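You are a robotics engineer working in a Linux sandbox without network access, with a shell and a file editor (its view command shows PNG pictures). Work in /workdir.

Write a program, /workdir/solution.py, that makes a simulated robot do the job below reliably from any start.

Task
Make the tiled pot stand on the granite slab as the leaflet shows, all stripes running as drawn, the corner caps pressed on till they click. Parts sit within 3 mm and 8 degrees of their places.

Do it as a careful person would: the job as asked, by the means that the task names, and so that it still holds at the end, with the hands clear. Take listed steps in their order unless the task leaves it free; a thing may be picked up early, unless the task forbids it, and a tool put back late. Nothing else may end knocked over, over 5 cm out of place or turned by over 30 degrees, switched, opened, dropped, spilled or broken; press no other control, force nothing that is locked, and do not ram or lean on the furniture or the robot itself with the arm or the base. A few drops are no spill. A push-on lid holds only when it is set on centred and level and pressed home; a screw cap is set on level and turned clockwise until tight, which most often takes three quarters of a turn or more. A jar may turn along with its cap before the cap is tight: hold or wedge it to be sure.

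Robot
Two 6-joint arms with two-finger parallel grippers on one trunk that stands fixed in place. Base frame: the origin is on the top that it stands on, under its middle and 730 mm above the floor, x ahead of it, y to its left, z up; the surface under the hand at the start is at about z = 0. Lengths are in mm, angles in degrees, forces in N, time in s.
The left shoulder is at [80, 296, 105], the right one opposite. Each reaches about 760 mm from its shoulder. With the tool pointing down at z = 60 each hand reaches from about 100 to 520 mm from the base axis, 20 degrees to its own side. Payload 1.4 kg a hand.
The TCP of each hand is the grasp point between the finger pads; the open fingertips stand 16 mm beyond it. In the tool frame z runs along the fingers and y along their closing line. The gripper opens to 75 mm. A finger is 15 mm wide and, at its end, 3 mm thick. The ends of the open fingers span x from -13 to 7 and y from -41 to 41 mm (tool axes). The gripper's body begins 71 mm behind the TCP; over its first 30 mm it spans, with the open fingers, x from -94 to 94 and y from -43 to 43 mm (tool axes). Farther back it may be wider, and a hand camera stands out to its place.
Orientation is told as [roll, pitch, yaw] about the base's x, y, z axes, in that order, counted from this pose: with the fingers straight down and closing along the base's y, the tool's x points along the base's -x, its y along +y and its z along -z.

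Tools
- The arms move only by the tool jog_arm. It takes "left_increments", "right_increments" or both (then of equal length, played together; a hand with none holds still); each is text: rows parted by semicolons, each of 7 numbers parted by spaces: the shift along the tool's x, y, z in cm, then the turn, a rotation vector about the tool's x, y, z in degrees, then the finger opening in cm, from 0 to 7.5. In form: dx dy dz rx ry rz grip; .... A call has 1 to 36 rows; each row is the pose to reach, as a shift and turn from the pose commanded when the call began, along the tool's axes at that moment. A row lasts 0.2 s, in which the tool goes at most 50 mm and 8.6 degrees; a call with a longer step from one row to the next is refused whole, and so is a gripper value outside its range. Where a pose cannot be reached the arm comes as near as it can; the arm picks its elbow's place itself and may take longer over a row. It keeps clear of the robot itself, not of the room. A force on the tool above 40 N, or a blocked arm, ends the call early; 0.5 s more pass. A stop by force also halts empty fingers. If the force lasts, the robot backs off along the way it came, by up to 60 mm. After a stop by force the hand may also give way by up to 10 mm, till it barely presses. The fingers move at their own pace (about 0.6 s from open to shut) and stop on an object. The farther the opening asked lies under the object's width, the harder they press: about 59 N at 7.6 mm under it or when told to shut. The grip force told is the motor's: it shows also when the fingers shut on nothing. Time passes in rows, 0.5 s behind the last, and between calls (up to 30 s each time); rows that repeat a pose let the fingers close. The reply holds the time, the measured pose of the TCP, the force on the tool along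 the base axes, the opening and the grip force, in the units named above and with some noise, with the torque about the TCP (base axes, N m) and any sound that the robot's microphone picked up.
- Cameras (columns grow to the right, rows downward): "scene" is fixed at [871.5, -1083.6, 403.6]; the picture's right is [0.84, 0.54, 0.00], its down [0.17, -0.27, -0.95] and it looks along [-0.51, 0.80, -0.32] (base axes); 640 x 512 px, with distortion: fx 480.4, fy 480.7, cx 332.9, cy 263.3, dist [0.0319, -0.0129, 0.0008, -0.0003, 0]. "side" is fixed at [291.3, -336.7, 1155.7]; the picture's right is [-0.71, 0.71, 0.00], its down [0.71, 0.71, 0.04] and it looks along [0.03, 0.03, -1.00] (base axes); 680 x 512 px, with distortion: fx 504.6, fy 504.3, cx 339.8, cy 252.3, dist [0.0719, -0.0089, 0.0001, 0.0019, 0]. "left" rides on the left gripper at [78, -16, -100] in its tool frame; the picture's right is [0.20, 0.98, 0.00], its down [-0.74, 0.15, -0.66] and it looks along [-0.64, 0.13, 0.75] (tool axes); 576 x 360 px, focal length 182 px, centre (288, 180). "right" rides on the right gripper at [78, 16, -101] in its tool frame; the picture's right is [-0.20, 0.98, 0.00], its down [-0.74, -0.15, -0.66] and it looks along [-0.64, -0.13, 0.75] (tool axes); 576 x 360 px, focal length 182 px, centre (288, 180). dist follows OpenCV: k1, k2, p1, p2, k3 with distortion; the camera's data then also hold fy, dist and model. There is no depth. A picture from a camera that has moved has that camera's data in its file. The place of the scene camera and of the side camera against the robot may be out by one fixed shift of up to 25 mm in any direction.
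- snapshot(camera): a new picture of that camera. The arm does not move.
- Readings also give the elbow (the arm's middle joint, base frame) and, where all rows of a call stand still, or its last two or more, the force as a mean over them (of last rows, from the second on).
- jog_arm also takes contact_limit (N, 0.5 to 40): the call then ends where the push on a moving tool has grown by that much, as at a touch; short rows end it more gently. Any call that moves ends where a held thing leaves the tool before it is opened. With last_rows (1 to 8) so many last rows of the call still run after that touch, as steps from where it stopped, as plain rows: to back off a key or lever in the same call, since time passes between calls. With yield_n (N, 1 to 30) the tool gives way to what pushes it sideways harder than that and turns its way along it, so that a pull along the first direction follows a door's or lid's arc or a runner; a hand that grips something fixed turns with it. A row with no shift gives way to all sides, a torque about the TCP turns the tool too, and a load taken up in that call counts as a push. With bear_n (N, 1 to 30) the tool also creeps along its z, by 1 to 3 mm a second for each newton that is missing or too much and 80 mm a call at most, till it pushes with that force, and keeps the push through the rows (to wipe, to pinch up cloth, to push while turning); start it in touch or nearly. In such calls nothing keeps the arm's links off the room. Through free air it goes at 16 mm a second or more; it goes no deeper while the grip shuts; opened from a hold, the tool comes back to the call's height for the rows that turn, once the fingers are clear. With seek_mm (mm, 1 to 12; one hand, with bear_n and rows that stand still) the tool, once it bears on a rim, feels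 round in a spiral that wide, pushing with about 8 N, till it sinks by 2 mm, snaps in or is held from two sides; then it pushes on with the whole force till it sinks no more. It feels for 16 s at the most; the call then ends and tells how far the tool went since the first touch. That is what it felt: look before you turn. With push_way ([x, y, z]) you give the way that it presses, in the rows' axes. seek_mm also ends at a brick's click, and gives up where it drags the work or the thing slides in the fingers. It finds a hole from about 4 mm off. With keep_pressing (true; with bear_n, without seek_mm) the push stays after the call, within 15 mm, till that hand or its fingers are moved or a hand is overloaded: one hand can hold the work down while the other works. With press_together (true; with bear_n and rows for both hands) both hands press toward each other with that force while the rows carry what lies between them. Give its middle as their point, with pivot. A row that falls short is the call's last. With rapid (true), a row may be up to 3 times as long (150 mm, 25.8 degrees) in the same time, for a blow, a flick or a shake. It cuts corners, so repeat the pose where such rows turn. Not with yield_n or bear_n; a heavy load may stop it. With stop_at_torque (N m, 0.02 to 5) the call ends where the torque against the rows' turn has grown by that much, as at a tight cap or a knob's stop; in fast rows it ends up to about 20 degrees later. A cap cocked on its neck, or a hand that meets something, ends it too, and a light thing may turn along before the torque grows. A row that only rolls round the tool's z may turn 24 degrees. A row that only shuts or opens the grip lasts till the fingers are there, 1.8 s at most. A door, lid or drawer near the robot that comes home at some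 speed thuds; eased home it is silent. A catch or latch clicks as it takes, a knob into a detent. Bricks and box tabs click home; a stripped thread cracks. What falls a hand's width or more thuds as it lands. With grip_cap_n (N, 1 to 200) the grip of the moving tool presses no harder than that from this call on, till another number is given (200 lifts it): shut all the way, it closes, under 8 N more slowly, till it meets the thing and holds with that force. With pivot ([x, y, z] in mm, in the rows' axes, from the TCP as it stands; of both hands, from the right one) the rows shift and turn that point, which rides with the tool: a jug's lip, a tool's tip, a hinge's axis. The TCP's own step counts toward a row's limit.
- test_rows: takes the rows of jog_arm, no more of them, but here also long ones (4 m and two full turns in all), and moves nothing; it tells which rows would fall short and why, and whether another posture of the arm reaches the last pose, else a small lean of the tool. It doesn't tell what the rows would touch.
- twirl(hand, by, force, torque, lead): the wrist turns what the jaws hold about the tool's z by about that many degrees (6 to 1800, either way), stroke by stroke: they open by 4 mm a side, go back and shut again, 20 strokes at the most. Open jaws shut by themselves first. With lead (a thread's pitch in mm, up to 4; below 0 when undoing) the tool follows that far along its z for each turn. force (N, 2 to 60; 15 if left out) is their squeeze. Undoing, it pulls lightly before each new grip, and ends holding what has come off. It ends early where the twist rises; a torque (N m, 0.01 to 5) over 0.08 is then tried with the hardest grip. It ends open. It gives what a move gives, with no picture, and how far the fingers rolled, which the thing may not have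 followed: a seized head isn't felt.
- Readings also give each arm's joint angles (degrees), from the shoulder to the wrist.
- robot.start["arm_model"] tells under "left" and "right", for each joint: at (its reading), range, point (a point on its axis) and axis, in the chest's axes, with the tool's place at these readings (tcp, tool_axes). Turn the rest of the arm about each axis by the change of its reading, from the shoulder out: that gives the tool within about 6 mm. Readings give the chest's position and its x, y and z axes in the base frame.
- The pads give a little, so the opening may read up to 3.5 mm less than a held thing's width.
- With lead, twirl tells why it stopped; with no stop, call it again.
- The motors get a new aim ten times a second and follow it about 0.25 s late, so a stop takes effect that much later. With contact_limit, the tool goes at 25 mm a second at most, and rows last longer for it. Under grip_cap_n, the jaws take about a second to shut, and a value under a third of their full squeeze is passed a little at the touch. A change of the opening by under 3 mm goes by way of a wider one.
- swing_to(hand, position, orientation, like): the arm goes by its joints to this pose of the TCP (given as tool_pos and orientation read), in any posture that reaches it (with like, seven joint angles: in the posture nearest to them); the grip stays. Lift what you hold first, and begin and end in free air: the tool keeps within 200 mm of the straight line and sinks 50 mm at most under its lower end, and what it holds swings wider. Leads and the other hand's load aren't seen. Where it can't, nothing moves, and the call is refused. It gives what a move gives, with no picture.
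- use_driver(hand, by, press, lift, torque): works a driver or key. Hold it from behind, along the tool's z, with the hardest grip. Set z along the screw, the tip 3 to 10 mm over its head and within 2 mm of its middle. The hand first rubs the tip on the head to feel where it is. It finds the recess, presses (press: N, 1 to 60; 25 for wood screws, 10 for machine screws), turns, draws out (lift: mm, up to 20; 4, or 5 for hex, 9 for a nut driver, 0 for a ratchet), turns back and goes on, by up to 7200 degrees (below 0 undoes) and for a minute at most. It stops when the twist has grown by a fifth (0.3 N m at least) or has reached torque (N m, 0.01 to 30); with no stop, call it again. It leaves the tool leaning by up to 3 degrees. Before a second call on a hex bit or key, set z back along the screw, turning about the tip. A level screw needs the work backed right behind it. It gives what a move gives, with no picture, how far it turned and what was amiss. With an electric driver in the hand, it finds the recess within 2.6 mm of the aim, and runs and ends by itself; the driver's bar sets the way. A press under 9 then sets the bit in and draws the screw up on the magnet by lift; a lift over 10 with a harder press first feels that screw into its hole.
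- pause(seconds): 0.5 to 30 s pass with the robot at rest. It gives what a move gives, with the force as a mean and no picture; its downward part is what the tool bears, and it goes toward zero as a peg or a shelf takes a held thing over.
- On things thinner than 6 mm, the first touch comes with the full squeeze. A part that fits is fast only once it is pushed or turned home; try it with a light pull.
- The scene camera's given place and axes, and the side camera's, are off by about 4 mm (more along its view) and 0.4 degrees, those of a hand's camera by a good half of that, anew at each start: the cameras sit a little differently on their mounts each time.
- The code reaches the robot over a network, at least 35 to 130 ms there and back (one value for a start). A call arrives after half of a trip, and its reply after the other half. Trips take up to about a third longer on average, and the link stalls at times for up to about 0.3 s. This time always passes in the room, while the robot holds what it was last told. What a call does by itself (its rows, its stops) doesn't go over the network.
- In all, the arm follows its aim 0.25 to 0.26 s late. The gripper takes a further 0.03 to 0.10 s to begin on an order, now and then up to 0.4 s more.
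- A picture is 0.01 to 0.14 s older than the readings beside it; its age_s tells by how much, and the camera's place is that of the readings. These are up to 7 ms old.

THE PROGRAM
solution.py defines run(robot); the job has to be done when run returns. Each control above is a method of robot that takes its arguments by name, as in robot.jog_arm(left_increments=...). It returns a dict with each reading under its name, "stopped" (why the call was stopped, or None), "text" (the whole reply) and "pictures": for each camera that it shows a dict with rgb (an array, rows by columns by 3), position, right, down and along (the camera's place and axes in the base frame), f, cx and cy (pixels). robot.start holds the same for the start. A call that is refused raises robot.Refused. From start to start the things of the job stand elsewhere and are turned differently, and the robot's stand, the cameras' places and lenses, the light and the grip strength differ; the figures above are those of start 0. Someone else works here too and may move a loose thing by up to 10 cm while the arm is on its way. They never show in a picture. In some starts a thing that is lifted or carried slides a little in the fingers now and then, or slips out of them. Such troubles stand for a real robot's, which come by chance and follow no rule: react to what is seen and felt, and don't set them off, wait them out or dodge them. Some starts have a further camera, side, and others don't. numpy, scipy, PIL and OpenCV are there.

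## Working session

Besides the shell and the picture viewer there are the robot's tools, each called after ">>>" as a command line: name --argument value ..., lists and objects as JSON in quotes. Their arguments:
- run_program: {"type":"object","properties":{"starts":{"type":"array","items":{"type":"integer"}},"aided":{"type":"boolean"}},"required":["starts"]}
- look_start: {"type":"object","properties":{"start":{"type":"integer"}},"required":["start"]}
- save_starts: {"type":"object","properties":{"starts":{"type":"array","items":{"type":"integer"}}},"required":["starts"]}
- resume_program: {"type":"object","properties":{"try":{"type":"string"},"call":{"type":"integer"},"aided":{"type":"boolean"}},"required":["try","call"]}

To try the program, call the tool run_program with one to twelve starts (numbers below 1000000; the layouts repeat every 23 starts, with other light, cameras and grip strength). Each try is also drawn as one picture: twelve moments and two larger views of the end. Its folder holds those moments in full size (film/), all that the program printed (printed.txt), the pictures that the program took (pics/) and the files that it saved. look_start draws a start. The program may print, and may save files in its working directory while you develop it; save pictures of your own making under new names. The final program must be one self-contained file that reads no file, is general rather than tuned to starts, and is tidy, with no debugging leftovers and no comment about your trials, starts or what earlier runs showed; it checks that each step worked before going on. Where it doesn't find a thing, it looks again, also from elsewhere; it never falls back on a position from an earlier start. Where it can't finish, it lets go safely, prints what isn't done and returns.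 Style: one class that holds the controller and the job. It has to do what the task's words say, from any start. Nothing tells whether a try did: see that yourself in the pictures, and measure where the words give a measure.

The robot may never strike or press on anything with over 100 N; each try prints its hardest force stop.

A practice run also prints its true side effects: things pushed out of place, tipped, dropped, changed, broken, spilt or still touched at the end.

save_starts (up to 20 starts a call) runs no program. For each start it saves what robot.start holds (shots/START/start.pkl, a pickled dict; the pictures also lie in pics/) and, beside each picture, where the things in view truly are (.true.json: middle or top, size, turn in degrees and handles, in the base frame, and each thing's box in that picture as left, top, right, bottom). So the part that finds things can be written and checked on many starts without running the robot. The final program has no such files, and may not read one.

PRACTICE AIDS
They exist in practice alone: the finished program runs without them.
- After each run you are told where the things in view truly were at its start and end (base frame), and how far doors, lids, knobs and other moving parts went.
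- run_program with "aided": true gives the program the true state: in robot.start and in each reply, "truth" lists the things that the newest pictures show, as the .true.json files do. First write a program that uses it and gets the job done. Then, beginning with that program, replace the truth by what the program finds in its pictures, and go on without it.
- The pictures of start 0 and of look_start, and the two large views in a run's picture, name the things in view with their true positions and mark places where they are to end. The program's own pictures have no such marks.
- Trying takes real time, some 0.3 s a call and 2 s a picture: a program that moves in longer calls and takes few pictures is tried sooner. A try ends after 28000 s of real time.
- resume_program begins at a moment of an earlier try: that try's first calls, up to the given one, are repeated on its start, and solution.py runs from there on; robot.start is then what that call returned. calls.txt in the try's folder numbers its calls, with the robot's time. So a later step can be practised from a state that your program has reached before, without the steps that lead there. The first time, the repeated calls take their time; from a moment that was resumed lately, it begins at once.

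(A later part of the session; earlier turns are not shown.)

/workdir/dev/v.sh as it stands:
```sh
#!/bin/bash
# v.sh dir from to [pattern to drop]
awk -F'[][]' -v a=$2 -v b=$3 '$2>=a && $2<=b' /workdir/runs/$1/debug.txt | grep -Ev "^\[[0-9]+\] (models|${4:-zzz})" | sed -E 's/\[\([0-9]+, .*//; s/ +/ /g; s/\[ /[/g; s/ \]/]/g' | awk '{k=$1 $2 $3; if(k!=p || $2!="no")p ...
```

>>> run_program --starts '[241,243,230,231,232,233,237,244,247,248,249,250]'

```text
start 241: the program ran to its end; ended at 1560 s after 823 calls; force stops 0; side effects: none; picture: runs/026_start241/film.png
truly, at the start (base frame, mm): granite slab middle [410.0, 156.0, 12.0], turned -135.0 degrees; brown centre tile middle [484.0, 611.0, 6.0], turned -26.0 degrees; grey striped tile middle [337.0, 356.0, 6.0], turned -142.0 degrees; grey striped tile middle [794.0, 231.0, 6.0], turned 101.0 degrees; grey striped tile middle [611.0, 211.0, 6.0], turned 66.0 degrees; grey striped tile middle [500.0, 424.0, 6.0], turned -81.0 degrees; cream striped tile middle [757.0, 418.0, 6.0], turned 47.0 degrees; cream striped tile middle [598.0, 390.0, 6.0], turned -147.0 degrees; cream striped tile middle [553.0, 275.0, 6.0], turned -45.0 degrees; cream striped tile middle [625.0, 312.0, 6.0], turned 37.0 degrees; walnut edge strip middle [355.0, -22.0, 6.0], turned -41.0 degrees; walnut edge strip middle [206.0, 255.0, 6.0], turned 139.0 degrees; walnut edge strip middle [263.0, -71.0, 6.0], turned -46.0 degrees; walnut edge strip middle [82.0, -85.0, 6.0], turned -162.0 degrees; brass corner cap middle [187.0, -124.0, 6.0], turned 149.0 degrees; brass corner cap middle [338.0, -69.0, 6.0], turned -31.0 degrees
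truly, at the end (base frame, mm):

start 243: the program ran to its end; ended at 1176 s after 658 calls; force stops 0; side effects: none; picture: runs/026_start243/film.png
truly, at the start (base frame, mm): granite slab middle [330.0, -150.0, 12.0], turned -90.0 degrees; brown centre tile middle [301.0, 173.0, 6.0], turned 90.0 degrees; grey striped tile middle [134.0, 191.0, 6.0], turned 103.0 degrees; grey striped tile middle [492.0, -105.0, 6.0], turned -164.0 degrees; grey striped tile middle [218.0, 106.0, 6.0], turned 139.0 degrees; grey striped tile middle [126.0, -27.0, 6.0], turned -48.0 degrees; cream striped tile middle [424.0, 281.0, 6.0], turned 32.0 degrees; cream striped tile middle [398.0, 104.0, 6.0], turned -28.0 degrees; cream striped tile middle [171.0, -132.0, 6.0], turned -52.0 degrees; cream striped tile middle [405.0, 15.0, 6.0], turned -19.0 degrees; walnut edge strip middle [426.0, -302.0, 6.0], turned -173.0 degrees; walnut edge strip middle [257.0, -380.0, 6.0], turned -155.0 degrees; walnut edge strip middle [203.0, -516.0, 6.0], turned -171.0 degrees; walnut edge strip middle [461.0, -512.0, 6.0], turned -91.0 degrees; brass corner cap middle [139.0, -325.0, 6.0], turned -93.0 degrees; brass corner cap middle [183.0, -231.0, 6.0], turned 23.0 degrees
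truly, at the end (base frame, mm): granite slab middle [330.0, -150.0, 12.0], turned -90.0 degrees; brown centre tile middle [330.0, -150.0, 22.0], turned 0.0 degrees; grey striped tile middle [330.0, -202.0, 22.0], turned 0.0 degrees; grey striped tile middle [382.0, -150.0, 22.0], turned -90.0 degrees; grey striped tile middle [330.0, -98.0, 22.0], turned -180.0 degrees; grey striped tile middle [278.0, -150.0, 22.0], turned -90.0 degrees; cream striped tile middle [382.0, -98.0, 22.0], turned -1.0 degrees; cream striped tile middle [382.0, -202.0, 22.0], turned -90.0 degrees; cream striped tile middle [278.0, -202.0, 22.0], turned 180.0 degrees; cream striped tile middle [278.0, -98.0, 22.0], turned -90.0 degrees; walnut edge strip middle [330.0, -240.0, 22.0], turned -180.0 degrees; walnut edge strip middle [240.0, -150.0, 22.0], turned -90.0 degrees; walnut edge strip middle [329.0, -60.0, 22.0], turned -180.0 degrees; walnut edge strip middle [419.0, -150.0, 22.0], turned 90.0 degrees; brass corner cap middle [420.0, -60.0, 23.0], turned 108.0 degrees; brass corner cap middle [240.0, -239.0, 23.0], turned -37.0 degrees

start 230: the program ran to its end; ended at 831 s after 423 calls; force stops 0; side effects: none; picture: runs/026_start230/film.png
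truly, at the start (base frame, mm): granite slab middle [354.0, -350.0, 12.0], turned -101.0 degrees; brown centre tile middle [222.0, -155.0, 6.0], turned 66.0 degrees; grey striped tile middle [328.0, 144.0, 6.0], turned -51.0 degrees; grey striped tile middle [168.0, -54.0, 6.0], turned 28.0 degrees; grey striped tile middle [53.0, -115.0, 6.0], turned -52.0 degrees; grey striped tile middle [128.0, -209.0, 6.0], turned -47.0 degrees; cream striped tile middle [410.0, -74.0, 6.0], turned -94.0 degrees; cream striped tile middle [225.0, 132.0, 6.0], turned 179.0 degrees; cream striped tile middle [349.0, 23.0, 6.0], turned 69.0 degrees; cream striped tile middle [247.0, -13.0, 6.0], turned -60.0 degrees; walnut edge strip middle [583.0, -421.0, 6.0], turned 21.0 degrees; walnut edge strip middle [588.0, -256.0, 6.0], turned -107.0 degrees; walnut edge strip middle [464.0, -598.0, 6.0], turned 145.0 degrees; walnut edge strip middle [781.0, -356.0, 6.0], turned -84.0 degrees; brass corner cap middle [573.0, -140.0, 6.0], turned -124.0 degrees; brass corner cap middle [473.0, -176.0, 6.0], turned -168.0 degrees
truly, at the end (base frame, mm): granite slab middle [354.0, -350.0, 12.0], turned -101.0 degrees; brown centre tile middle [222.0, -155.0, 6.0], turned 66.0 degrees; grey striped tile middle [328.0, 144.0, 6.0], turned -51.0 degrees; grey striped tile middle [168.0, -54.0, 6.0], turned 28.0 degrees; grey striped tile middle [53.0, -115.0, 6.0], turned -52.0 degrees; grey striped tile middle [128.0, -209.0, 6.0], turned -47.0 degrees; cream striped tile middle [410.0, -74.0, 6.0], turned -94.0 degrees; cream striped tile middle [225.0, 132.0, 6.0], turned 179.0 degrees; cream striped tile middle [349.0, 23.0, 6.0], turned 69.0 degrees; cream striped tile middle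 [247.0, -13.0, 6.0], turned -60.0 degrees; walnut edge strip middle [334.0, -446.0, 25.0], turned -11.0 degrees; walnut edge strip middle [442.0, -367.0, 26.0], turned -103.0 degrees; walnut edge strip middle [265.0, -331.0, 26.0], turned -103.0 degrees; walnut edge strip middle [362.0, -153.0, 6.0], turned 150.0 degrees; brass corner cap middle [249.0, -420.0, 23.0], turned -157.0 degrees; brass corner cap middle [424.0, -456.0, 23.0], turned 150.0 degrees
Stopped: one edge strip could not be found or put in its place
Not done: 3 x edge strip not in place
Not done: 1 x centre tile not in place
Not done: 4 x grey tile not in place
Not done: 4 x cream tile not in place

start 231: the program ran to its end; ended at 1370 s after 702 calls; force stops 0; side effects: none; picture: runs/026_start231/film.png
truly, at the start (base frame, mm): granite slab middle [418.0, 169.0, 12.0], turned -136.0 degrees; brown centre tile middle [378.0, 534.0, 6.0], turned -33.0 degrees; grey striped tile middle [273.0, 285.0, 6.0], turned 146.0 degrees; grey striped tile middle [629.0, 156.0, 6.0], turned -107.0 degrees; grey striped tile middle [419.0, 441.0, 6.0], turned -151.0 degrees; grey striped tile middle [577.0, 220.0, 6.0], turned -50.0 degrees; cream striped tile middle [616.0, 400.0, 6.0], turned 22.0 degrees; cream striped tile middle [517.0, 299.0, 6.0], turned -124.0 degrees; cream striped tile middle [714.0, 190.0, 6.0], turned -140.0 degrees; cream striped tile middle [682.0, 465.0, 6.0], turned -150.0 degrees; walnut edge strip middle [263.0, 29.0, 6.0], turned -40.0 degrees; walnut edge strip middle [344.0, -99.0, 6.0], turned -158.0 degrees; walnut edge strip middle [206.0, -37.0, 6.0], turned 172.0 degrees; walnut edge strip middle [124.0, -151.0, 6.0], turned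 -39.0 degrees; brass corner cap middle [325.0, 350.0, 6.0], turned 171.0 degrees; brass corner cap middle [252.0, 117.0, 6.0], turned 73.0 degrees
truly, at the end (base frame, mm): granite slab middle [418.0, 168.0, 12.0], turned -136.0 degrees; brown centre tile middle [417.0, 169.0, 22.0], turned 44.0 degrees; grey striped tile middle [382.0, 207.0, 22.0], turned 44.0 degrees; grey striped tile middle [454.0, 131.0, 22.0], turned -136.0 degrees; grey striped tile middle [380.0, 132.0, 22.0], turned 134.0 degrees; grey striped tile middle [455.0, 205.0, 22.0], turned -46.0 degrees; cream striped tile middle [419.0, 242.0, 22.0], turned 44.0 degrees; cream striped tile middle [344.0, 170.0, 22.0], turned 135.0 degrees; cream striped tile middle [417.0, 95.0, 22.0], turned -136.0 degrees; cream striped tile middle [491.0, 168.0, 22.0], turned 134.0 degrees; walnut edge strip middle [482.0, 231.0, 22.0], turned -46.0 degrees; walnut edge strip middle [355.0, 233.0, 22.0], turned 44.0 degrees; walnut edge strip middle [480.0, 104.0, 22.0], turned 44.0 degrees; walnut edge strip middle [353.0, 107.0, 22.0], turned -46.0 degrees; brass corner cap middle [420.0, 295.0, 23.0], turned 135.0 degrees; brass corner cap middle [416.0, 42.0, 22.0], turned 95.0 degrees

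start 232: the program ran to its end; ended at 940 s after 517 calls; force stops 0; side effects: none; picture: runs/026_start232/film.png
truly, at the start (base frame, mm): granite slab middle [330.0, -50.0, 12.0], turned -90.0 degrees; brown centre tile middle [481.0, -42.0, 6.0], turned -148.0 degrees; grey striped tile middle [288.0, 199.0, 6.0], turned 100.0 degrees; grey striped tile middle [349.0, 121.0, 6.0], turned -79.0 degrees; grey striped tile middle [264.0, 394.0, 6.0], turned -91.0 degrees; grey striped tile middle [89.0, 80.0, 6.0], turned 72.0 degrees; cream striped tile middle [498.0, 237.0, 6.0], turned 23.0 degrees; cream striped tile middle [118.0, -23.0, 6.0], turned 122.0 degrees; cream striped tile middle [200.0, 137.0, 6.0], turned 163.0 degrees; cream striped tile middle [433.0, 141.0, 6.0], turned -109.0 degrees; walnut edge strip middle [170.0, -147.0, 6.0], turned -69.0 degrees; walnut edge strip middle [368.0, -253.0, 6.0], turned -21.0 degrees; walnut edge strip middle [140.0, -422.0, 6.0], turned -40.0 degrees; walnut edge strip middle [470.0, -392.0, 6.0], turned 60.0 degrees; brass corner cap middle [499.0, -220.0, 6.0], turned 114.0 degrees; brass corner cap middle [475.0, -158.0, 6.0], turned -88.0 degrees
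truly, at the end (base frame, mm): granite slab middle [330.0, -50.0, 12.0], turned -90.0 degrees; brown centre tile middle [330.0, -50.0, 22.0], turned -179.0 degrees; grey striped tile middle [278.0, -50.0, 22.0], turned 90.0 degrees; grey striped tile middle [382.0, -50.0, 22.0], turned -90.0 degrees; grey striped tile middle [330.0, 2.0, 22.0], turned -180.0 degrees; grey striped tile middle [330.0, -102.0, 22.0], turned -180.0 degrees; cream striped tile middle [382.0, 2.0, 22.0], turned 0.0 degrees; cream striped tile middle [383.0, -102.0, 22.0], turned -90.0 degrees; cream striped tile middle [278.0, -102.0, 22.0], turned 180.0 degrees; cream striped tile middle [278.0, 2.0, 22.0], turned 90.0 degrees; walnut edge strip middle [241.0, -50.0, 22.0], turned -89.0 degrees; walnut edge strip middle [330.0, -139.0, 22.0], turned 0.0 degrees; walnut edge strip middle [329.0, 40.0, 22.0], turned 180.0 degrees; walnut edge strip middle [419.0, -50.0, 22.0], turned 90.0 degrees; brass corner cap middle [419.0, 40.0, 23.0], turned 153.0 degrees; brass corner cap middle [420.0, -139.0, 22.0], turned -87.0 degrees

start 233: the program ran to its end; ended at 1124 s after 618 calls; force stops 0; side effects: none; picture: runs/026_start233/film.png
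truly, at the start (base frame, mm): granite slab middle [465.0, -181.0, 12.0], turned -132.0 degrees; brown centre tile middle [379.0, 165.0, 6.0], turned 15.0 degrees; grey striped tile middle [274.0, 58.0, 6.0], turned 35.0 degrees; grey striped tile middle [269.0, -72.0, 6.0], turned 37.0 degrees; grey striped tile middle [157.0, -12.0, 6.0], turned 25.0 degrees; grey striped tile middle [298.0, 268.0, 6.0], turned -23.0 degrees; cream striped tile middle [355.0, -46.0, 6.0], turned -87.0 degrees; cream striped tile middle [185.0, 249.0, 6.0], turned 39.0 degrees; cream striped tile middle [119.0, -194.0, 6.0], turned 68.0 degrees; cream striped tile middle [300.0, -249.0, 6.0], turned -118.0 degrees; walnut edge strip middle [408.0, -394.0, 6.0], turned -73.0 degrees; walnut edge strip middle [542.0, -327.0, 6.0], turned 33.0 degrees; walnut edge strip middle [640.0, -324.0, 6.0], turned 41.0 degrees; walnut edge strip middle [700.0, -357.0, 6.0], turned -153.0 degrees; brass corner cap middle [551.0, -409.0, 6.0], turned 22.0 degrees; brass corner cap middle [741.0, -416.0, 6.0], turned -165.0 degrees
truly, at the end (base frame, mm): granite slab middle [466.0, -181.0, 12.0], turned -132.0 degrees; brown centre tile middle [465.0, -181.0, 22.0], turned 48.0 degrees; grey striped tile middle [500.0, -142.0, 22.0], turned -42.0 degrees; grey striped tile middle [431.0, -219.0, 22.0], turned -42.0 degrees; grey striped tile middle [426.0, -146.0, 22.0], turned -132.0 degrees; grey striped tile middle [504.0, -216.0, 22.0], turned -132.0 degrees; cream striped tile middle [470.0, -254.0, 22.0], turned -132.0 degrees; cream striped tile middle [461.0, -107.0, 22.0], turned -132.0 degrees; cream striped tile middle [539.0, -176.0, 22.0], turned 138.0 degrees; cream striped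 tile middle [392.0, -185.0, 22.0], turned 138.0 degrees; walnut edge strip middle [405.0, -248.0, 22.0], turned -42.0 degrees; walnut edge strip middle [398.0, -121.0, 22.0], turned 48.0 degrees; walnut edge strip middle [533.0, -240.0, 22.0], turned 48.0 degrees; walnut edge strip middle [526.0, -115.0, 22.0], turned -41.0 degrees; brass corner cap middle [339.0, -188.0, 22.0], turned 60.0 degrees; brass corner cap middle [592.0, -174.0, 22.0], turned 129.0 degrees

start 237: the program ran to its end; ended at 930 s after 531 calls; force stops 0; side effects: none; picture: runs/026_start237/film.png
truly, at the start (base frame, mm): granite slab middle [310.0, -39.0, 12.0], turned -95.0 degrees; brown centre tile middle [209.0, 347.0, 6.0], turned -43.0 degrees; grey striped tile middle [366.0, 242.0, 6.0], turned -39.0 degrees; grey striped tile middle [410.0, 121.0, 6.0], turned 66.0 degrees; grey striped tile middle [516.0, 239.0, 6.0], turned 123.0 degrees; grey striped tile middle [257.0, 176.0, 6.0], turned -28.0 degrees; cream striped tile middle [137.0, 89.0, 6.0], turned -9.0 degrees; cream striped tile middle [535.0, 373.0, 6.0], turned 142.0 degrees; cream striped tile middle [236.0, 262.0, 6.0], turned 142.0 degrees; cream striped tile middle [474.0, 18.0, 6.0], turned -22.0 degrees; walnut edge strip middle [41.0, -149.0, 6.0], turned 55.0 degrees; walnut edge strip middle [253.0, -265.0, 6.0], turned 178.0 degrees; walnut edge strip middle [417.0, -415.0, 6.0], turned -100.0 degrees; walnut edge strip middle [148.0, -352.0, 6.0], turned -89.0 degrees; brass corner cap middle [209.0, -211.0, 6.0], turned 178.0 degrees; brass corner cap middle [437.0, -179.0, 6.0], turned -18.0 degrees
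truly, at the end (base frame, mm): granite slab middle [310.0, -39.0, 12.0], turned -95.0 degrees; brown centre tile middle [311.0, -38.0, 22.0], turned -5.0 degrees; grey striped tile middle [259.0, -34.0, 22.0], turned -95.0 degrees; grey striped tile middle [362.0, -43.0, 22.0], turned 85.0 degrees; grey striped tile middle [306.0, -90.0, 22.0], turned -5.0 degrees; grey striped tile middle [315.0, 13.0, 22.0], turned -5.0 degrees; cream striped tile middle [367.0, 8.0, 22.0], turned -5.0 degrees; cream striped tile middle [358.0, -95.0, 22.0], turned 85.0 degrees; cream striped tile middle [263.0, 18.0, 22.0], turned 85.0 degrees; cream striped tile middle [254.0, -85.0, 22.0], turned -5.0 degrees; walnut edge strip middle [319.0, 51.0, 22.0], turned -5.0 degrees; walnut edge strip middle [302.0, -128.0, 22.0], turned 175.0 degrees; walnut edge strip middle [221.0, -31.0, 22.0], turned -95.0 degrees; walnut edge strip middle [400.0, -47.0, 22.0], turned 85.0 degrees; brass corner cap middle [213.0, -120.0, 23.0], turned 131.0 degrees; brass corner cap middle [408.0, 43.0, 23.0], turned -19.0 degrees
solution.py:899: RuntimeWarning: divide by zero encountered in scalar divide
  top[:3, 3] *= 2 * DOWEL / (holes[DOWEL] - holes[-DOWEL])
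solution.py:900: RuntimeWarning: invalid value encountered in matmul
  return top @ shift(z=-THICKNESS)

start 244: the program ran to its end; ended at 1207 s after 656 calls; force stops 0; side effects: none; picture: runs/026_start244/film.png
truly, at the start (base frame, mm): granite slab middle [330.0, 150.0, 12.0], turned -90.0 degrees; brown centre tile middle [359.0, 359.0, 6.0], turned -60.0 degrees; grey striped tile middle [187.0, 433.0, 6.0], turned -121.0 degrees; grey striped tile middle [442.0, 307.0, 6.0], turned -138.0 degrees; grey striped tile middle [350.0, 456.0, 6.0], turned 54.0 degrees; grey striped tile middle [333.0, 547.0, 6.0], turned 174.0 degrees; cream striped tile middle [169.0, 524.0, 6.0], turned 77.0 degrees; cream striped tile middle [188.0, 332.0, 6.0], turned -66.0 degrees; cream striped tile middle [456.0, 477.0, 6.0], turned 43.0 degrees; cream striped tile middle [485.0, 154.0, 6.0], turned 113.0 degrees; walnut edge strip middle [138.0, 78.0, 6.0], turned 59.0 degrees; walnut edge strip middle [297.0, -267.0, 6.0], turned 22.0 degrees; walnut edge strip middle [523.0, -120.0, 6.0], turned -5.0 degrees; walnut edge strip middle [261.0, -169.0, 6.0], turned -28.0 degrees; brass corner cap middle [112.0, 178.0, 6.0], turned -28.0 degrees; brass corner cap middle [356.0, -68.0, 6.0], turned -134.0 degrees
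truly, at the end (base frame, mm): granite slab middle [330.0, 150.0, 12.0], turned -90.0 degrees; brown centre tile middle [330.0, 150.0, 22.0], turned -90.0 degrees; grey striped tile middle [278.0, 150.0, 22.0], turned -90.0 degrees; grey striped tile middle [330.0, 98.0, 22.0], turned -180.0 degrees; grey striped tile middle [330.0, 202.0, 22.0], turned 0.0 degrees; grey striped tile middle [382.0, 150.0, 22.0], turned 90.0 degrees; cream striped tile middle [278.0, 202.0, 22.0], turned 90.0 degrees; cream striped tile middle [382.0, 202.0, 22.0], turned 0.0 degrees; cream striped tile middle [278.0, 98.0, 22.0], turned 0.0 degrees; cream striped tile middle [382.0, 98.0, 22.0], turned 90.0 degrees; walnut edge strip middle [330.0, 240.0, 22.0], turned 180.0 degrees; walnut edge strip middle [329.0, 60.0, 22.0], turned 0.0 degrees; walnut edge strip middle [241.0, 151.0, 22.0], turned 90.0 degrees; walnut edge strip middle [419.0, 150.0, 22.0], turned -90.0 degrees; brass corner cap middle [420.0, 239.0, 23.0], turned -68.0 degrees; brass corner cap middle [241.0, 239.0, 23.0], turned -67.0 degrees

start 247: the program ran to its end; ended at 1338 s after 711 calls; force stops 0; side effects: none; picture: runs/026_start247/film.png
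truly, at the start (base frame, mm): granite slab middle [330.0, 50.0, 12.0], turned -90.0 degrees; brown centre tile middle [321.0, 380.0, 6.0], turned -125.0 degrees; grey striped tile middle [171.0, 112.0, 6.0], turned 60.0 degrees; grey striped tile middle [145.0, 206.0, 6.0], turned 145.0 degrees; grey striped tile middle [458.0, 238.0, 6.0], turned 29.0 degrees; grey striped tile middle [428.0, 480.0, 6.0], turned 14.0 degrees; cream striped tile middle [229.0, 213.0, 6.0], turned -54.0 degrees; cream striped tile middle [138.0, 410.0, 6.0], turned 80.0 degrees; cream striped tile middle [377.0, 229.0, 6.0], turned 146.0 degrees; cream striped tile middle [427.0, 393.0, 6.0], turned 125.0 degrees; walnut edge strip middle [544.0, -215.0, 6.0], turned 155.0 degrees; walnut edge strip middle [285.0, -139.0, 6.0], turned -21.0 degrees; walnut edge strip middle [374.0, -240.0, 6.0], turned 18.0 degrees; walnut edge strip middle [283.0, -359.0, 6.0], turned -30.0 degrees; brass corner cap middle [169.0, -29.0, 6.0], turned -125.0 degrees; brass corner cap middle [535.0, -316.0, 6.0], turned -177.0 degrees
truly, at the end (base frame, mm): granite slab middle [330.0, 50.0, 12.0], turned -90.0 degrees; brown centre tile middle [330.0, 50.0, 22.0], turned 180.0 degrees; grey striped tile middle [278.0, 51.0, 22.0], turned 90.0 degrees; grey striped tile middle [382.0, 51.0, 22.0], turned -90.0 degrees; grey striped tile middle [330.0, -2.0, 22.0], turned 0.0 degrees; grey striped tile middle [330.0, 102.0, 22.0], turned 0.0 degrees; cream striped tile middle [278.0, 102.0, 22.0], turned -90.0 degrees; cream striped tile middle [278.0, -2.0, 22.0], turned 0.0 degrees; cream striped tile middle [382.0, 102.0, 22.0], turned 180.0 degrees; cream striped tile middle [382.0,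 -2.0, 22.0], turned 90.0 degrees; walnut edge strip middle [419.0, 51.0, 22.0], turned -90.0 degrees; walnut edge strip middle [240.0, 51.0, 22.0], turned 90.0 degrees; walnut edge strip middle [330.0, 140.0, 22.0], turned -180.0 degrees; walnut edge strip middle [330.0, -39.0, 22.0], turned 0.0 degrees; brass corner cap middle [240.0, -39.0, 23.0], turned 77.0 degrees; brass corner cap middle [241.0, 140.0, 22.0], turned -107.0 degrees

start 248: the program ran to its end; ended at 2002 s after 911 calls; force stops 0; side effects: none; picture: runs/026_start248/film.png
truly, at the start (base frame, mm): granite slab middle [322.0, -133.0, 12.0], turned -92.0 degrees; brown centre tile middle [475.0, 48.0, 6.0], turned 47.0 degrees; grey striped tile middle [36.0, 150.0, 6.0], turned -159.0 degrees; grey striped tile middle [115.0, 65.0, 6.0], turned 157.0 degrees; grey striped tile middle [254.0, 267.0, 6.0], turned -98.0 degrees; grey striped tile middle [469.0, 197.0, 6.0], turned 176.0 degrees; cream striped tile middle [285.0, 78.0, 6.0], turned -31.0 degrees; cream striped tile middle [482.0, -65.0, 6.0], turned 122.0 degrees; cream striped tile middle [391.0, 50.0, 6.0], turned -147.0 degrees; cream striped tile middle [159.0, -102.0, 6.0], turned 131.0 degrees; walnut edge strip middle [319.0, -551.0, 6.0], turned 154.0 degrees; walnut edge strip middle [101.0, -459.0, 6.0], turned 84.0 degrees; walnut edge strip middle [500.0, -437.0, 6.0], turned -14.0 degrees; walnut edge strip middle [213.0, -348.0, 6.0], turned -41.0 degrees; brass corner cap middle [415.0, -369.0, 6.0], turned 63.0 degrees; brass corner cap middle [444.0, -321.0, 6.0], turned 127.0 degrees
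truly, at the end (base frame, mm): granite slab middle [322.0, -133.0, 12.0], turned -92.0 degrees; brown centre tile middle [321.0, -133.0, 22.0], turned -2.0 degrees; grey striped tile middle [373.0, -135.0, 22.0], turned 88.0 degrees; grey striped tile middle [320.0, -185.0, 22.0], turned 178.0 degrees; grey striped tile middle [324.0, -81.0, 22.0], turned 178.0 degrees; grey striped tile middle [270.0, -131.0, 22.0], turned -92.0 degrees; cream striped tile middle [272.0, -80.0, 22.0], turned -92.0 degrees; cream striped tile middle [376.0, -84.0, 22.0], turned 178.0 degrees; cream striped tile middle [372.0, -187.0, 22.0], turned -92.0 degrees; cream striped tile middle [268.0, -184.0, 22.0], turned 178.0 degrees; walnut edge strip middle [325.0, -44.0, 22.0], turned 178.0 degrees; walnut edge strip middle [318.0, -223.0, 22.0], turned 178.0 degrees; walnut edge strip middle [412.0, -136.0, 22.0], turned 88.0 degrees; walnut edge strip middle [233.0, -130.0, 22.0], turned 88.0 degrees; brass corner cap middle [408.0, -226.0, 23.0], turned -89.0 degrees; brass corner cap middle [414.0, -47.0, 22.0], turned 159.0 degrees
      ~~~~~~~~~~~^^^^^^^^^^^^^
  File "solution.py", line 1265, in travel
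    there = path is not None and self.follow(arm, path)
                                 ~~~~~~~~~~~^^^^^^^^^^^
  File "solution.py", line 1250, in follow
    played = self.play(arm, paced(arm.side, path, 36, 7.5))
  File "solution.py", line 1187, in play
    reply = self.read(self.robot.jog_arm(**{arm.name + "_increments": text}, **options))
                      ~~~~~~~~~~~~~~~~~~^^^^^^^^^^^^^^^^^^^^^^^^^^^^^^^^^^^^^^^^^^^^^^^
  File "solution.py", line 2483, in f
    if r.get('clock', 0) > LIMIT: raise DevLimit('dev limit')
                                  ^^^^^^^^^^^^^^^^^^^^^^^^^^^
<run_path>.DevLimit: dev limit

start 249: the program ran to its end; ended at 1215 s after 627 calls; force stops 2, the hardest at 40 N; side effects: none; picture: runs/026_start249/film.png
truly, at the start (base frame, mm): granite slab middle [310.0, 205.0, 12.0], turned -102.0 degrees; brown centre tile middle [423.0, 393.0, 6.0], turned -165.0 degrees; grey striped tile middle [144.0, 386.0, 6.0], turned 169.0 degrees; grey striped tile middle [269.0, 711.0, 6.0], turned 161.0 degrees; grey striped tile middle [123.0, 557.0, 6.0], turned 152.0 degrees; grey striped tile middle [507.0, 642.0, 6.0], turned -72.0 degrees; cream striped tile middle [317.0, 535.0, 6.0], turned -123.0 degrees; cream striped tile middle [466.0, 474.0, 6.0], turned 144.0 degrees; cream striped tile middle [233.0, 461.0, 6.0], turned -12.0 degrees; cream striped tile middle [477.0, 313.0, 6.0], turned 80.0 degrees; walnut edge strip middle [114.0, 91.0, 6.0], turned 85.0 degrees; walnut edge strip middle [400.0, 54.0, 6.0], turned -2.0 degrees; walnut edge strip middle [314.0, -149.0, 6.0], turned -90.0 degrees; walnut edge strip middle [518.0, -84.0, 6.0], turned 7.0 degrees; brass corner cap middle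 [264.0, -79.0, 6.0], turned -88.0 degrees; brass corner cap middle [460.0, 231.0, 6.0], turned 104.0 degrees
truly, at the end (base frame, mm): granite slab middle [310.0, 205.0, 12.0], turned -102.0 degrees; brown centre tile middle [310.0, 205.0, 22.0], turned -102.0 degrees; grey striped tile middle [299.0, 154.0, 22.0], turned 168.0 degrees; grey striped tile middle [321.0, 255.0, 22.0], turned 168.0 degrees; grey striped tile middle [259.0, 216.0, 22.0], turned 78.0 degrees; grey striped tile middle [361.0, 194.0, 22.0], turned -102.0 degrees; cream striped tile middle [249.0, 164.0, 22.0], turned 168.0 degrees; cream striped tile middle [372.0, 245.0, 22.0], turned 168.0 degrees; cream striped tile middle [271.0, 267.0, 22.0], turned -102.0 degrees; cream striped tile middle [350.0, 143.0, 22.0], turned 78.0 degrees; walnut edge strip middle [398.0, 187.0, 22.0], turned 78.0 degrees; walnut edge strip middle [223.0, 224.0, 22.0], turned -102.0 degrees; walnut edge strip middle [291.0, 117.0, 22.0], turned -12.0 degrees; walnut edge strip middle [329.0, 293.0, 22.0], turned 168.0 degrees; brass corner cap middle [379.0, 99.0, 23.0], turned 129.0 degrees; brass corner cap middle [416.0, 274.0, 23.0], turned -66.0 degrees

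start 250: the program ran to its end; ended at 1018 s after 537 calls; force stops 0; side effects: none; picture: runs/026_start250/film.png
truly, at the start (base frame, mm): granite slab middle [330.0, 150.0, 12.0], turned -90.0 degrees; brown centre tile middle [331.0, 587.0, 6.0], turned 93.0 degrees; grey striped tile middle [231.0, 314.0, 6.0], turned -119.0 degrees; grey striped tile middle [438.0, 391.0, 6.0], turned 98.0 degrees; grey striped tile middle [133.0, 509.0, 6.0], turned 108.0 degrees; grey striped tile middle [441.0, 306.0, 6.0], turned -129.0 degrees; cream striped tile middle [281.0, 512.0, 6.0], turned -96.0 degrees; cream striped tile middle [311.0, 325.0, 6.0], turned -86.0 degrees; cream striped tile middle [121.0, 187.0, 6.0], turned 110.0 degrees; cream striped tile middle [468.0, 501.0, 6.0], turned -101.0 degrees; walnut edge strip middle [370.0, -25.0, 6.0], turned 3.0 degrees; walnut edge strip middle [492.0, 42.0, 6.0], turned 103.0 degrees; walnut edge strip middle [419.0, -270.0, 6.0], turned -155.0 degrees; walnut edge strip middle [417.0, -135.0, 6.0], turned -3.0 degrees; brass corner cap middle [110.0, 19.0, 6.0], turned 120.0 degrees; brass corner cap middle [240.0, -185.0, 6.0], turned -42.0 degrees
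truly, at the end (base frame, mm): granite slab middle [264.0, 164.0, 12.0], turned -88.0 degrees; brown centre tile middle [265.0, 165.0, 22.0], turned 92.0 degrees; grey striped tile middle [263.0, 217.0, 22.0], turned -179.0 degrees; grey striped tile middle [317.0, 166.0, 22.0], turned 92.0 degrees; grey striped tile middle [213.0, 163.0, 22.0], turned 91.0 degrees; grey striped tile middle [266.0, 113.0, 22.0], turned -178.0 degrees; cream striped tile middle [214.0, 111.0, 22.0], turned -179.0 degrees; cream striped tile middle [212.0, 215.0, 22.0], turned 92.0 degrees; cream striped tile middle [318.0, 114.0, 22.0], turned 92.0 degrees; cream striped tile middle [315.0, 218.0, 22.0], turned -179.0 degrees; walnut edge strip middle [262.0, 254.0, 22.0], turned 2.0 degrees; walnut edge strip middle [354.0, 167.0, 22.0], turned 92.0 degrees; walnut edge strip middle [267.0, 74.0, 22.0], turned -179.0 degrees; walnut edge strip middle [175.0, 162.0, 22.0], turned 92.0 degrees; brass corner cap middle [352.0, 256.0, 23.0], turned -98.0 degrees; brass corner cap middle [177.0, 72.0, 23.0], turned -102.0 degrees
```

```bash
cd /workdir/dev; for s in 230 241 248; do echo == $s; grep -E "INJECT|RUB|pressed|JUDGE strip|SUSPECT|choose strip|LOST|LEANT|search slab|rod" ../runs/026_start$s/debug.txt | sed -E 's/ +/ /g; s/\[ /[/g; s/ \]/]/g; s/\[\(array.*/PERCH/; s/(pressed \[[^]]*\]) \[[^]]*\]/\1/' | cut -c1-110 | head -75; done
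```

```text
== 230
[79] LOST cap 10.10 [246.6 -425.6 67.7]
[159] pressed [-0.7 1.5 11.5] [0.53 -0.09 -0.96] (0, 0, 0)
[178] choose strip right [459.24 -599.01] tilt 12.00 3.77
[181] choose strip right [373.43 -554.11] tilt 0.00 3.09
[192] INJECT [-0.44 -1.41 0. 0. 0. -1.62]
[201] JUDGE strip [-5.94 1.73 -0.88 -2.03 -6.79 -1.6] 0.57 0.69 False PERCH
[201] RUB [50. 0. 0.] [-0.47 10.19 0.]
[205] pressed [-0.9 0.4 6.8] [10.71 -2.17 5.77] [15.01 -2.43 0.]
[207] JUDGE strip [-0.07 -2.33 4.92 -1.15 -3.2 -1.5] 0.93 0.93 True []
[207] choose strip right [584.68 -419.7] tilt 22.00 4.65
[222] INJECT [-1.24 -2.93 0. 0. 0. 0.]
[232] JUDGE strip [-1.54 0.94 -3.23 0.07 -4.55 4.86] 0.44 0.25 False []
[234] JUDGE strip [-2.18 -3.44 5.12 4.98 -2.29 -1.03] 0.69 0.00 False []
[236] JUDGE strip [1.67 1.74 -2.58 -16.09 -2.19 -0.39] 0.79 0.33 False []
[238] JUDGE strip [-4.68 0.06 -2.19 3.61 -1.63 0.98] 0.76 0.47 False []
[241] choose strip right [587.79 -255.45] tilt 12.00 4.95
[253] INJECT [-0.15 1.62 0. 0. 0. -1.85]
[263] JUDGE strip [0.29 1.33 8.54 -1.89 -0.77 -1.62] 0.67 0.84 False PERCH
[263] RUB [-50. 0. 0.] [-0.55 -3.63 0.]
[267] pressed [-3.2 0.1 3.6] [1.47 0.44 6.34] [8.14 -3.01 0.]
[274] JUDGE strip [0.02 0.64 4.05 0.67 2.43 -0.85] 0.98 0.89 False PERCH
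[274] RUB [0. 0. 0.] [1.08 -3.81 0.]
[278] pressed [-3.5 -0.1 4.6] [2.08 0.81 4.17] [10.93 0.82 0.]
[280] JUDGE strip [1.05 1.85 -0.39 -0.62 -0.58 4.73] 0.21 0.83 False PERCH
[280] RUB [-50. 0. 0.] [-0.82 -3.61 0.]
[285] JUDGE strip [-0.91 -0.23 3.08 -1.38 2.51 -0.34] 0.88 0.79 False PERCH
[287] JUDGE strip [-0.05 0.18 3.75 0.83 2.34 -0.72] 0.99 0.89 False PERCH
[290] JUDGE strip [0.93 2.78 2.11 -1.6 0.4 -4.13] 0.97 0.61 False []
[290] choose strip right [437.14 -365.85] tilt 0.00 -96.50
[312] pressed [2.1 0.1 -0.9] [-134.66 -39.56 9.34] [-141.87 -42.15 0.]
[321] pressed [2.3 -0.6 1.3] [-97.36 10.01 8.79] [-107.3 12.31 0.]
[324] choose strip right [565.73 -370.01] tilt 12.00 4.74
[343] INJECT [-0.49 1.05 0. 0. 0. 1.2]
[369] choose strip right [360.39 -149.37] tilt 0.00 4.40
[399] choose strip right [358.76 -149.18] tilt 0.00 5.89
== 241
[107] pressed [0.4 2.2 15.8] [-0. -0.26 -1.9] (0, 0, 0)
[165] LOST cap 9.50 [534.2 154.9 50.6]
[219] choose strip left [198.77 252.64] tilt 12.00 3.11
[225] INJECT [-0.49 1.47 0. 0. 0. -1.68]
[234] JUDGE strip [0.63 1.63 7.62 0.68 0.92 -1.05] 0.78 0.65 False PERCH
[234] RUB [-50. 0. 0.] [-0.68 -1.82 0.]
[238] pressed [-0.1 -0.6 5.2] [-0.75 3.29 5.86] [-2.82 6.34 0.]
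[240] JUDGE strip [-0.61 2.28 6.09 2.78 1.16 0.12] 0.91 1.00 False PERCH
[240] RUB [-50. 0. 0.] [-0.24 -1.52 0.]
[244] pressed [2.1 -1.3 4.5] [-0.67 3.3 5.88] [-4.93 6.97 0.]
[246] JUDGE strip [-0.48 2.24 5.79 2.54 1.31 0.11] 0.91 1.00 False PERCH
[246] RUB [-50. 0. 0.] [-0.44 -2.01 0.]
[250] pressed [1.7 -1.1 6.5] [-0.75 3.41 5.91] [-5.88 9.37 0.]
[252] JUDGE strip [-0.17 2.29 5.67 2.54 2.03 -0.15] 0.92 1.00 False PERCH
[255] JUDGE strip [-0.04 1.26 4.92 1.02 0.06 2.71] 0.93 0.70 False PERCH
[258] JUDGE strip [-1.47 1.17 2.84 0.21 3.78 -1.12] 0.99 0.91 False PERCH
[260] JUDGE strip [0.92 -0.59 2.65 0.3 -0.42 0.05] 0.69 0.84 True []
[260] choose strip left [246.41 -79.04] tilt 12.00 3.63
[268] INJECT [1.57 3.12 0. 0. 0. 0.]
[277] JUDGE strip [2.31 0.18 -4.62 -1.69 -1.11 0.25] 0.87 0.06 False []
[279] JUDGE strip [0.43 -0.44 -7.05 -1.78 -2.42 0.41] 0.87 0.23 False PERCH
[279] RUB [-50. 0. 0.] [-9.11 -2.24 0.]
[283] pressed [-0.4 -0.3 1.1] [8.74 -5.2 -3.73] [12.23 -7.57 0.]
[285] JUDGE strip [-4.92 -2.89 -1.02 5.92 0.87 0.23] 0.87 0.10 False []
[288] JUDGE strip [-3.1 -1.05 -2.85 3.48 1.92 0.85] 0.76 0.07 False []
[291] JUDGE strip [-0.33 -2.45 -6.03 6.97 0.93 -0.52] 0.60 0.21 False []
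[293] JUDGE strip [-0.19 -1.84 -1.33 8.38 -1.4 -0.82] 0.88 0.07 False []
[298] JUDGE strip [-0.16 -1.39 -4.14 9.36 -2.57 1.49] 0.64 0.20 False []
[298] search slab strip 8
[300] JUDGE strip [-0.05 0.49 0.75 0.36 3.21 0.55] 0.75 0.30 False PERCH
[300] search slab strip 9
[300] choose strip left [339.96 -31.41] tilt 12.00 4.02
[310] INJECT [1.35 -2.68 0. 0. 0. 0.]
[320] JUDGE strip [-0.53 -0.2 2.45 -1.12 1.56 0.59] 0.20 0.60 False []
[322] JUDGE strip [-1.46 -0.52 1.77 8.06 1.22 -1.15] 0.68 0.00 False PERCH
[322] RUB [0. 0. 0.] [-9.27 -15.49 0.]
[326] pressed [-4.4 0.1 -0.9] [14.85 9.87 -3.7] [22.43 5.31 0.]
[329] JUDGE strip [1.17 -2.21 -8.37 1.07 0.48 0.09] 0.68 0.29 False []
[332] JUDGE strip [-4.16 -0.13 -2.43 -2.66 1.19 -0.18] 0.87 0.05 False []
[334] JUDGE strip [-1.1 -2.05 -1.05 1.25 6.31 -0.62] 0.71 0.08 False []
[336] JUDGE strip [-0.11 3.37 -4.4 0.85 -1.79 1.82] 0.92 0.05 False PERCH
[336] RUB [-50. 0. 0.] [-2.1 -15.98 0.]
[343] pressed [-1.3 0.3 -0.3] [17.95 13.33 -4.52] [18.47 13.9 0.]
[346] JUDGE strip [-4.31 0.55 -2.01 0.55 -1.78 -1.47] 0.73 0.12 False []
[349] JUDGE strip [-3.92 -0.24 -3.27 -2.35 0.81 -0.01] 0.85 0.05 False []
[351] JUDGE strip [-0.81 -1.96 0.64 1.12 10.05 -1.06] 0.83 0.08 False []
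[353] JUDGE strip [-0.03 4.17 -3.4 0.49 -0.67 0.9] 0.92 0.05 False PERCH
[353] RUB [-50. 0. 0.] [-2.09 -15.48 0.]
[360] pressed [-1.2 0.8 -0.1] [20.13 14.72 -3.91] [19.71 14.75 0.]
[363] JUDGE strip [-4.02 -1.26 -0. -0.32 -0.96 -0.83] 0.72 0.12 False []
[365] JUDGE strip [-3.76 -0.03 -2.23 -3.7 1.31 -0.16] 0.82 0.05 False []
[367] JUDGE strip [-0.13 -2.27 -1.38 0.16 -1.39 0.24] 0.74 0.07 False []
[369] JUDGE strip [-0.08 3.63 -4.09 0.64 -1.52 1.63] 0.92 0.06 False PERCH
[374] JUDGE strip [-0.92 -3.55 -6.58 -2.82 1.22 -0.48] 0.61 0.15 False []
[374] JUDGE strip [-0.62 -4.79 -5. -4.64 0.25 0.59] 0.95 0.08 False PERCH
[374] search slab strip 8
[376] JUDGE strip [-0.54 0.16 2.2 -0.46 3.58 0.66] 0.80 0.29 False PERCH
[376] JUDGE strip [-0.14 -1.05 -1.02 1.25 -0.3 -0.13] 0.86 0.19 False []
[376] search slab strip 9
[376] choose strip left [66.34 -90.55] tilt 12.00 4.45
[382] INJECT [-0.65 -1.34 0. 0. 0. -1.54]
[395] JUDGE strip [-1.25 0.19 7.5 2.39 -1.39 -0.08] 0.83 0.74 False PERCH
[395] RUB [50. 0. 0.] [1.28 2.92 0.]
[402] pressed [-1.6 1. 1.1] [-0.4 -4.92 -0.81] [2.86 -7.67 0.]
[405] JUDGE strip [-0.49 -0.11 -0.07 0.53 0.17 -0.61] 0.95 0.80 True []
[409] pressed [0. 0.5 0.2] [-29.78 -26.38 -1.23] [-31.51 -29.05 0.]
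[412] choose strip left [309.3 63.64] tilt 12.00 5.85
[431] JUDGE strip [0.31 -0.66 0.33 -0.94 -0.25 0.95] 0.76 0.82 True []
[435] pressed [-2.5 -0.6 -0.4] [6.34 18.98 -0.72] [6.52 20.41 0.]
[446] pressed [-2.7 -0.5 -0.1] [7.7 19.33 -0.23] [6.68 20.36 0.]
[457] pressed [2.8 -1. 0.8] [-5.45 31.43 0.19] [-7.85 37.76 0.]
[462] choose strip left [480.57 250.16] tilt 12.00 6.28
[480] JUDGE strip [1.86 -0.65 2.57 -2.56 -0.98 0.31] 0.87 0.89 True []
[482] JUDGE strip [0.88 -0.48 8.24 1.49 0.44 1.95] 0.45 0.38 False PERCH
[482] JUDGE strip [-1.64 -0.64 1.04 0.11 1.55 0.72] 0.94 0.00 False []
== 248
[96] pressed [0.7 -2.4 14.7] [0.06 0.84 -1.1] (0, 0, 0)
[139] pressed [-0.6 0.5 9.6] [0.39 0.81 -1.34] (0, 0, 0)
[140] choose strip right [214.94 -346.92] tilt 0.00 2.35
[146] INJECT [-1.14 -2.65 0. 0. 0. 0.]
[155] JUDGE strip [8.23 1.94 1.32 1.3 2.1 0.52] 0.59 0.54 False []
[157] JUDGE strip [-0.5 0.2 3.31 -5.43 2.4 0.77] 0.68 0.58 False PERCH
[157] RUB [50. 0. 0.] [1.47 10.65 0.]
[161] pressed [0.7 -0.1 0.8] [19.65 -1.01 -0.07] [15.49 -2.84 0.]
[163] JUDGE strip [0.97 2.97 3.89 3.48 -1.76 -0.73] 0.54 0.85 False []
[165] JUDGE strip [-0.77 1. 1.5 2.13 5.07 -1.57] 0.60 0.89 False PERCH
[165] RUB [0. 0. 0.] [-0.21 -10.31 0.]
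[169] pressed [1.6 0.7 0.3] [-20.86 -0.18 -4.28] [-17.28 0.97 0.]
[171] JUDGE strip [-0.65 1.33 0.44 1.62 -0.34 -0.24] 0.85 1.00 False []
[173] JUDGE strip [-1.62 0.45 -0.73 -0.27 1.37 -0.33] 0.87 0.91 True []
[175] choose strip right [107.51 -456.81] tilt 0.00 2.44
[181] INJECT [-0.55 -1.58 0. 0. 0. 1.81]
[190] JUDGE strip [-1.19 0.29 5.73 1.45 0.77 -0.05] 0.71 0.67 False PERCH
[190] RUB [0. 0. 0.] [-0.01 3.13 0.]
[194] pressed [1.3 1.9 4.4] [1.03 -4.31 4.2] [-0.3 -8.13 0.]
[196] JUDGE strip [-0.33 -0.99 5.06 -0.41 3.36 1.58] 0.94 0.78 False PERCH
[196] RUB [-50. 0. 0.] [-0.08 2.23 0.]
[200] pressed [0.1 0.6 3.] [2.04 -2.64 6.58] [-0.09 -9.23 0.]
[202] JUDGE strip [-0.1 -0.8 4.66 -0.31 3.2 1.6] 0.95 0.67 False PERCH
[202] RUB [50. 0. 0.] [3.39 2.9 0.]
[206] pressed [2.5 1.5 2.8] [-3.38 -4.84 1.54] [-10.59 -8.3 0.]
[208] JUDGE strip [1.28 0.14 0.64 0.8 -2.26 0.96] 0.96 0.70 False []
[210] JUDGE strip [0.91 1.66 8.01 -1.14 -1.04 -0.28] 0.64 0.66 False PERCH
[212] JUDGE strip [0.19 -0.78 4.25 -0.7 1.46 -0.08] 0.95 0.74 False PERCH
[214] JUDGE strip [1.57 -0.09 1.18 -2.46 -2.11 -0.29] 0.76 0.79 True []
[214] choose strip right [319.41 -552.9] tilt 12.00 3.43
[224] INJECT [0.09 1.56 0. 0. 0. 1.79]
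[233] JUDGE strip [0.3 -0.72 2.65 1.52 -1.47 -2.73] 0.40 0.68 False PERCH
[233] RUB [50. 0. 0.] [0.14 -3.11 0.]
[237] pressed [-0.2 -1.6 2.5] [1.71 3.46 4.1] [-0.04 8.11 0.]
[239] JUDGE strip [0.55 2.08 3.92 1.78 -3.61 0.95] 0.96 1.00 False PERCH
[239] RUB [50. 0. 0.] [0.49 -2.8 0.]
[243] pressed [-0.1 -2.1 2.2] [-0.37 5.52 3.94] [-1.32 9.75 0.]
[245] JUDGE strip [0.39 1.63 3.71 0.8 -4.18 0.96] 0.96 1.00 False PERCH
[245] RUB [50. 0. 0.] [0.41 -2.38 0.]
[249] pressed [-0.7 -2.1 2.] [0.16 6.37 3.88] [-1.51 11.31 0.]
[251] JUDGE strip [0.31 1.86 4.42 1.82 -3.12 0.6] 0.97 0.99 False PERCH
[253] JUDGE strip [-0.02 1.98 5.64 -0. -0.86 0.82] 0.81 0.56 False PERCH
[255] JUDGE strip [0.58 1.12 5.09 1.27 -2.49 0.23] 0.95 0.94 False PERCH
[257] JUDGE strip [0.61 0.59 3.56 -1.43 -4.05 1.18] 0.94 0.90 False PERCH
[257] choose strip right [328.16 -44.06] tilt 12.00 -96.04
[269] choose strip right [499.95 -437.4] tilt 12.00 4.55
[281] INJECT [-1.59 2.18 0. 0. 0. 0.]
[290] JUDGE strip [2.5 0.41 4.2 1.48 -2.62 -0.43] 0.91 0.91 True []
[341] JUDGE strip [1.38 0.62 3.07 0.64 2.43 0.65] 0.98 0.75 False PERCH
[341] search slab strip 9
[343] JUDGE strip [-0.06 -1.33 4.43 -2.18 0.9 -0.48] 0.94 0.58 False PERCH
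[343] search slab strip 9
[345] JUDGE strip [-1.14 2.83 7.92 -0.24 -1.01 -0.69] 0.53 0.60 False PERCH
[345] search slab strip 9
[347] JUDGE strip [-0.95 -0.72 -1.8 -24.86 2.56 -0.42] 1.00 0.00 False []
[347] search slab strip 10
[403] JUDGE strip [1.42 0.67 3.16 0.8 2.36 0.64] 0.96 0.76 False PERCH
[403] search slab strip 9
[405] JUDGE strip [-0.29 -1. 4.17 -1.96 1.63 -0.07] 0.96 0.62 False PERCH
[405] search slab strip 9
[407] JUDGE strip [-0.37 -0.9 6.01 0.28 2.05 1.8] 0.89 0.56 False PERCH
[407] search slab strip 9
[409] JUDGE strip [-0.55 -0.85 4.7 0.55 2.63 -1.04] 0.98 0.65 False []
[409] search slab strip 10
[457] JUDGE strip [1.27 0.54 3.27 0.81 2.69 0.8] 0.98 1.00 False PERCH
[457] search slab strip 9
[459] JUDGE strip [-0.17 -0.67 3.65 -1.82 1.2 -0.35] 0.93 0.66 False PERCH
[459] search slab strip 9
[461] JUDGE strip [-0.26 -0.74 6.1 0.95 3.04 1.45] 0.92 0.55 False PERCH
[461] search slab strip 9
[463] JUDGE strip [4.93 -3.74 -3.5 -0.87 1.22 -1.71] 0.67 0.00 False []
[463] search slab strip 10
[516] JUDGE strip [1.29 0.62 3.17 0.83 2.21 0.56] 0.98 0.81 False PERCH
[516] search slab strip 10
[518] JUDGE strip [-0.15 -0.58 3.66 -1.61 1.49 -0.21] 0.92 0.62 False PERCH
```

```bash
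cd /workdir/dev; for d in ../runs/026_*; do s=${d##*start}; echo == $s $(grep -E "INJECT|RUB|JUDGE strip|SUSPECT|choose strip|LOST strip|LEANT|search slab strip|rod|shove strip|stopped.*force" $d/debug.txt | sed -E 's/^\[([0-9]+)\] INJECT.*/ I\1/; s/.*RUB.*/r/; s/.*JUDGE.*True.*/T/; s/.*JUDGE.*array.*/p/; s/.*JUDGE.*/f/; s/.*SUSPECT (...).*/S\1/; s/^\[([0-9]+)\] choose.* -[0-9.]+$/(RP\1)/; s/.*choose.*/c/; s/.*search slab.*/s/; s/^\[([0-9]+)\] rod.*/(ROD\1)/; s/.*shove.*/(sh)/; s/^\[([0-9]+)\] (LOST|LEANT|stopped).*/(\2\1)/' | tr -d '\n'); done; ./v.sh 026_start230 290 305 'descend'; tail -5 ../runs/026_start241/debug.txt | cut -c1-150
```

```text
== 230 cc I192prTc I222ffffc I253prprprppf(RP290)(sh)(sh)(sh)c I343cc
== 231 c I150prprprpppp(RP185)(RP195)c I217prfprfprfppp(RP260)c I277Tc I294prprprfppp(RP345)cTccT(sh)pspspspsps(ROD445)prfTfTTTfTTTTTTTTTffTTffTTTT
== 232 c I151Tc I166Tc I181 I193prfprprfppp(RP237)cTcTTfTTTTTfTTffTTfTTTTf
== 233 c I201Tc I219prprTc I253prprprppTcc I322TTTpTTTpTTTpTTTfTSstrrfprfTTTfTTTfTTTTffTTTTTfT
== 237 c I144prTc I167fprprTc I196prprprpppf(RP244)c I264TccTTTTfTTTTTTTfTTTT
== 241 c I225prprprpppTc I268fprfffffspsc I310fprfffprfffprfffpfpspfsc I382prT(sh)cT(sh)(sh)(sh)cTpfTTpTTfpTTTpTfTSstrrprprprpppp(RP520)cTfTTTTTfTTTTTTTTf
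== 243 cc I138prTc I161prprTc I190prprprpppp(RP223)c I240prfprfprfppp(RP277)cTcTTfTTTpfTTfTTTpfTSstrrprprprTTTTpTfTpTTTTSstrrprprprppTTTfTTTTf
== 244 c I148prfprprpTc I195prprprppp(RP232)c I249Tc I270prfTcprTpTTTpTfTTTTTSstrrprprprpTTTTpTfTpTTTTSstrrprprprpTfTTpTTTpTfTpTTTfSstrrprprprpTTTTpTfTpTTTTSstrrprprprpppffsfsfsfsfs(ROD626)(RP626)cT
== 247 c I174prTc I195prprprpppp(RP233)c I247prprprpppp(RP291)c I319fffprfffprTcTpspspspsps(ROD452)prprprfppp(RP478)cTTfTTTTfTfTTTfTfTTTfT
== 248 c I146fprfprfTc I181prprprfppTc I224prprprpppp(RP257)c I281Tpspspsfs(sh)pspspsfs(sh)pspspsfs(sh)pspspsfsTsTpfpTpTTTfTpTpTpSstrrSstrrprprfprpppTTTTpTTTpTTfpTTTTTSstrrprfprprfppp(RP618)pspspspsps(ROD673)prprfprfTTTfTTTTf
== 249 c I138(stopped143)Tc I160(stopped171)prprprpppp(RP198)c I219prfTc I242prfprprfppp(RP277)cccTc(sh)(sh)cTTTTfTTfTffTTTTff
== 250 c I149Tc I170Tc I187ffff(RP209)c I226prfprfTfsfsfsfsfs(ROD307)(RP307)c(sh)c(sh)c(sh)cTTfTTTTTTTTfTTfTT
[290] slab [-0.79 -1.32 -0.01 0.11 -0.17 -0.37] 385 0.68 
[290] slab sought (array([-0.78, -1.3 , -0.02, 0.12, -0.18, -0.36]), np.int64(385), np.float64(0.6838365896980462), 
[290] hole 50.00 [1.5 1. 0.] [-0.6 -0.74] (0.07467742264270782, 0.7749000191688538)
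[290] hole -50.00 None [-0.08 -0.74] (0.04587642848491669, 0.7310107350349426)
[290] JUDGE strip [0.93 2.78 2.11 -1.6 0.4 -4.13] 0.97 0.61 False []
[290] choose strip right [437.14 -365.85] tilt 0.00 -96.50
[293] part strip [2.91 -2. 7.99 1.42 -0.58 2.63] z 25.94 0.79 0.75
[295] part strip [0.15 0.48 -1.36 0.59 0.72 0.14] z 24.59 0.73 0.52
[295] shove strip right [304.82 -452.26] [17.64 -52.85 0.] 0.00 [0. 0. 11.]
[298] part strip [-0. 6.19 3.16 -0.05 -0.06 -3.54] z 0.04 0.13 0.00
[298] near []
[300] search strip right 62.09 9
[302] search strip right 9.49 9
[305] search strip right 9.07 10
[305] shove strip right [779.92 -353.6] [-141.87 -42.15 0.] 53.00 [3.65 -20.68 4.74]
[821] JUDGE cream [ 0.01 -0.15 -0.21  0.1  -0.    0.06] 1.00 0.88 True []
[821] JUDGE cream [-0.29 -0.07  0.27  1.53 -0.94  0.89] 0.63 0.85 True []
[821] JUDGE cream [-0.25 -0.3   1.29 -0.12  0.35  0.1 ] 1.00 0.89 True []
[821] JUDGE cream [ 0.11  0.05 -0.12  0.39  0.09  0.35] 1.00 0.88 True []
[823] cpu 67.63 rss 495
```

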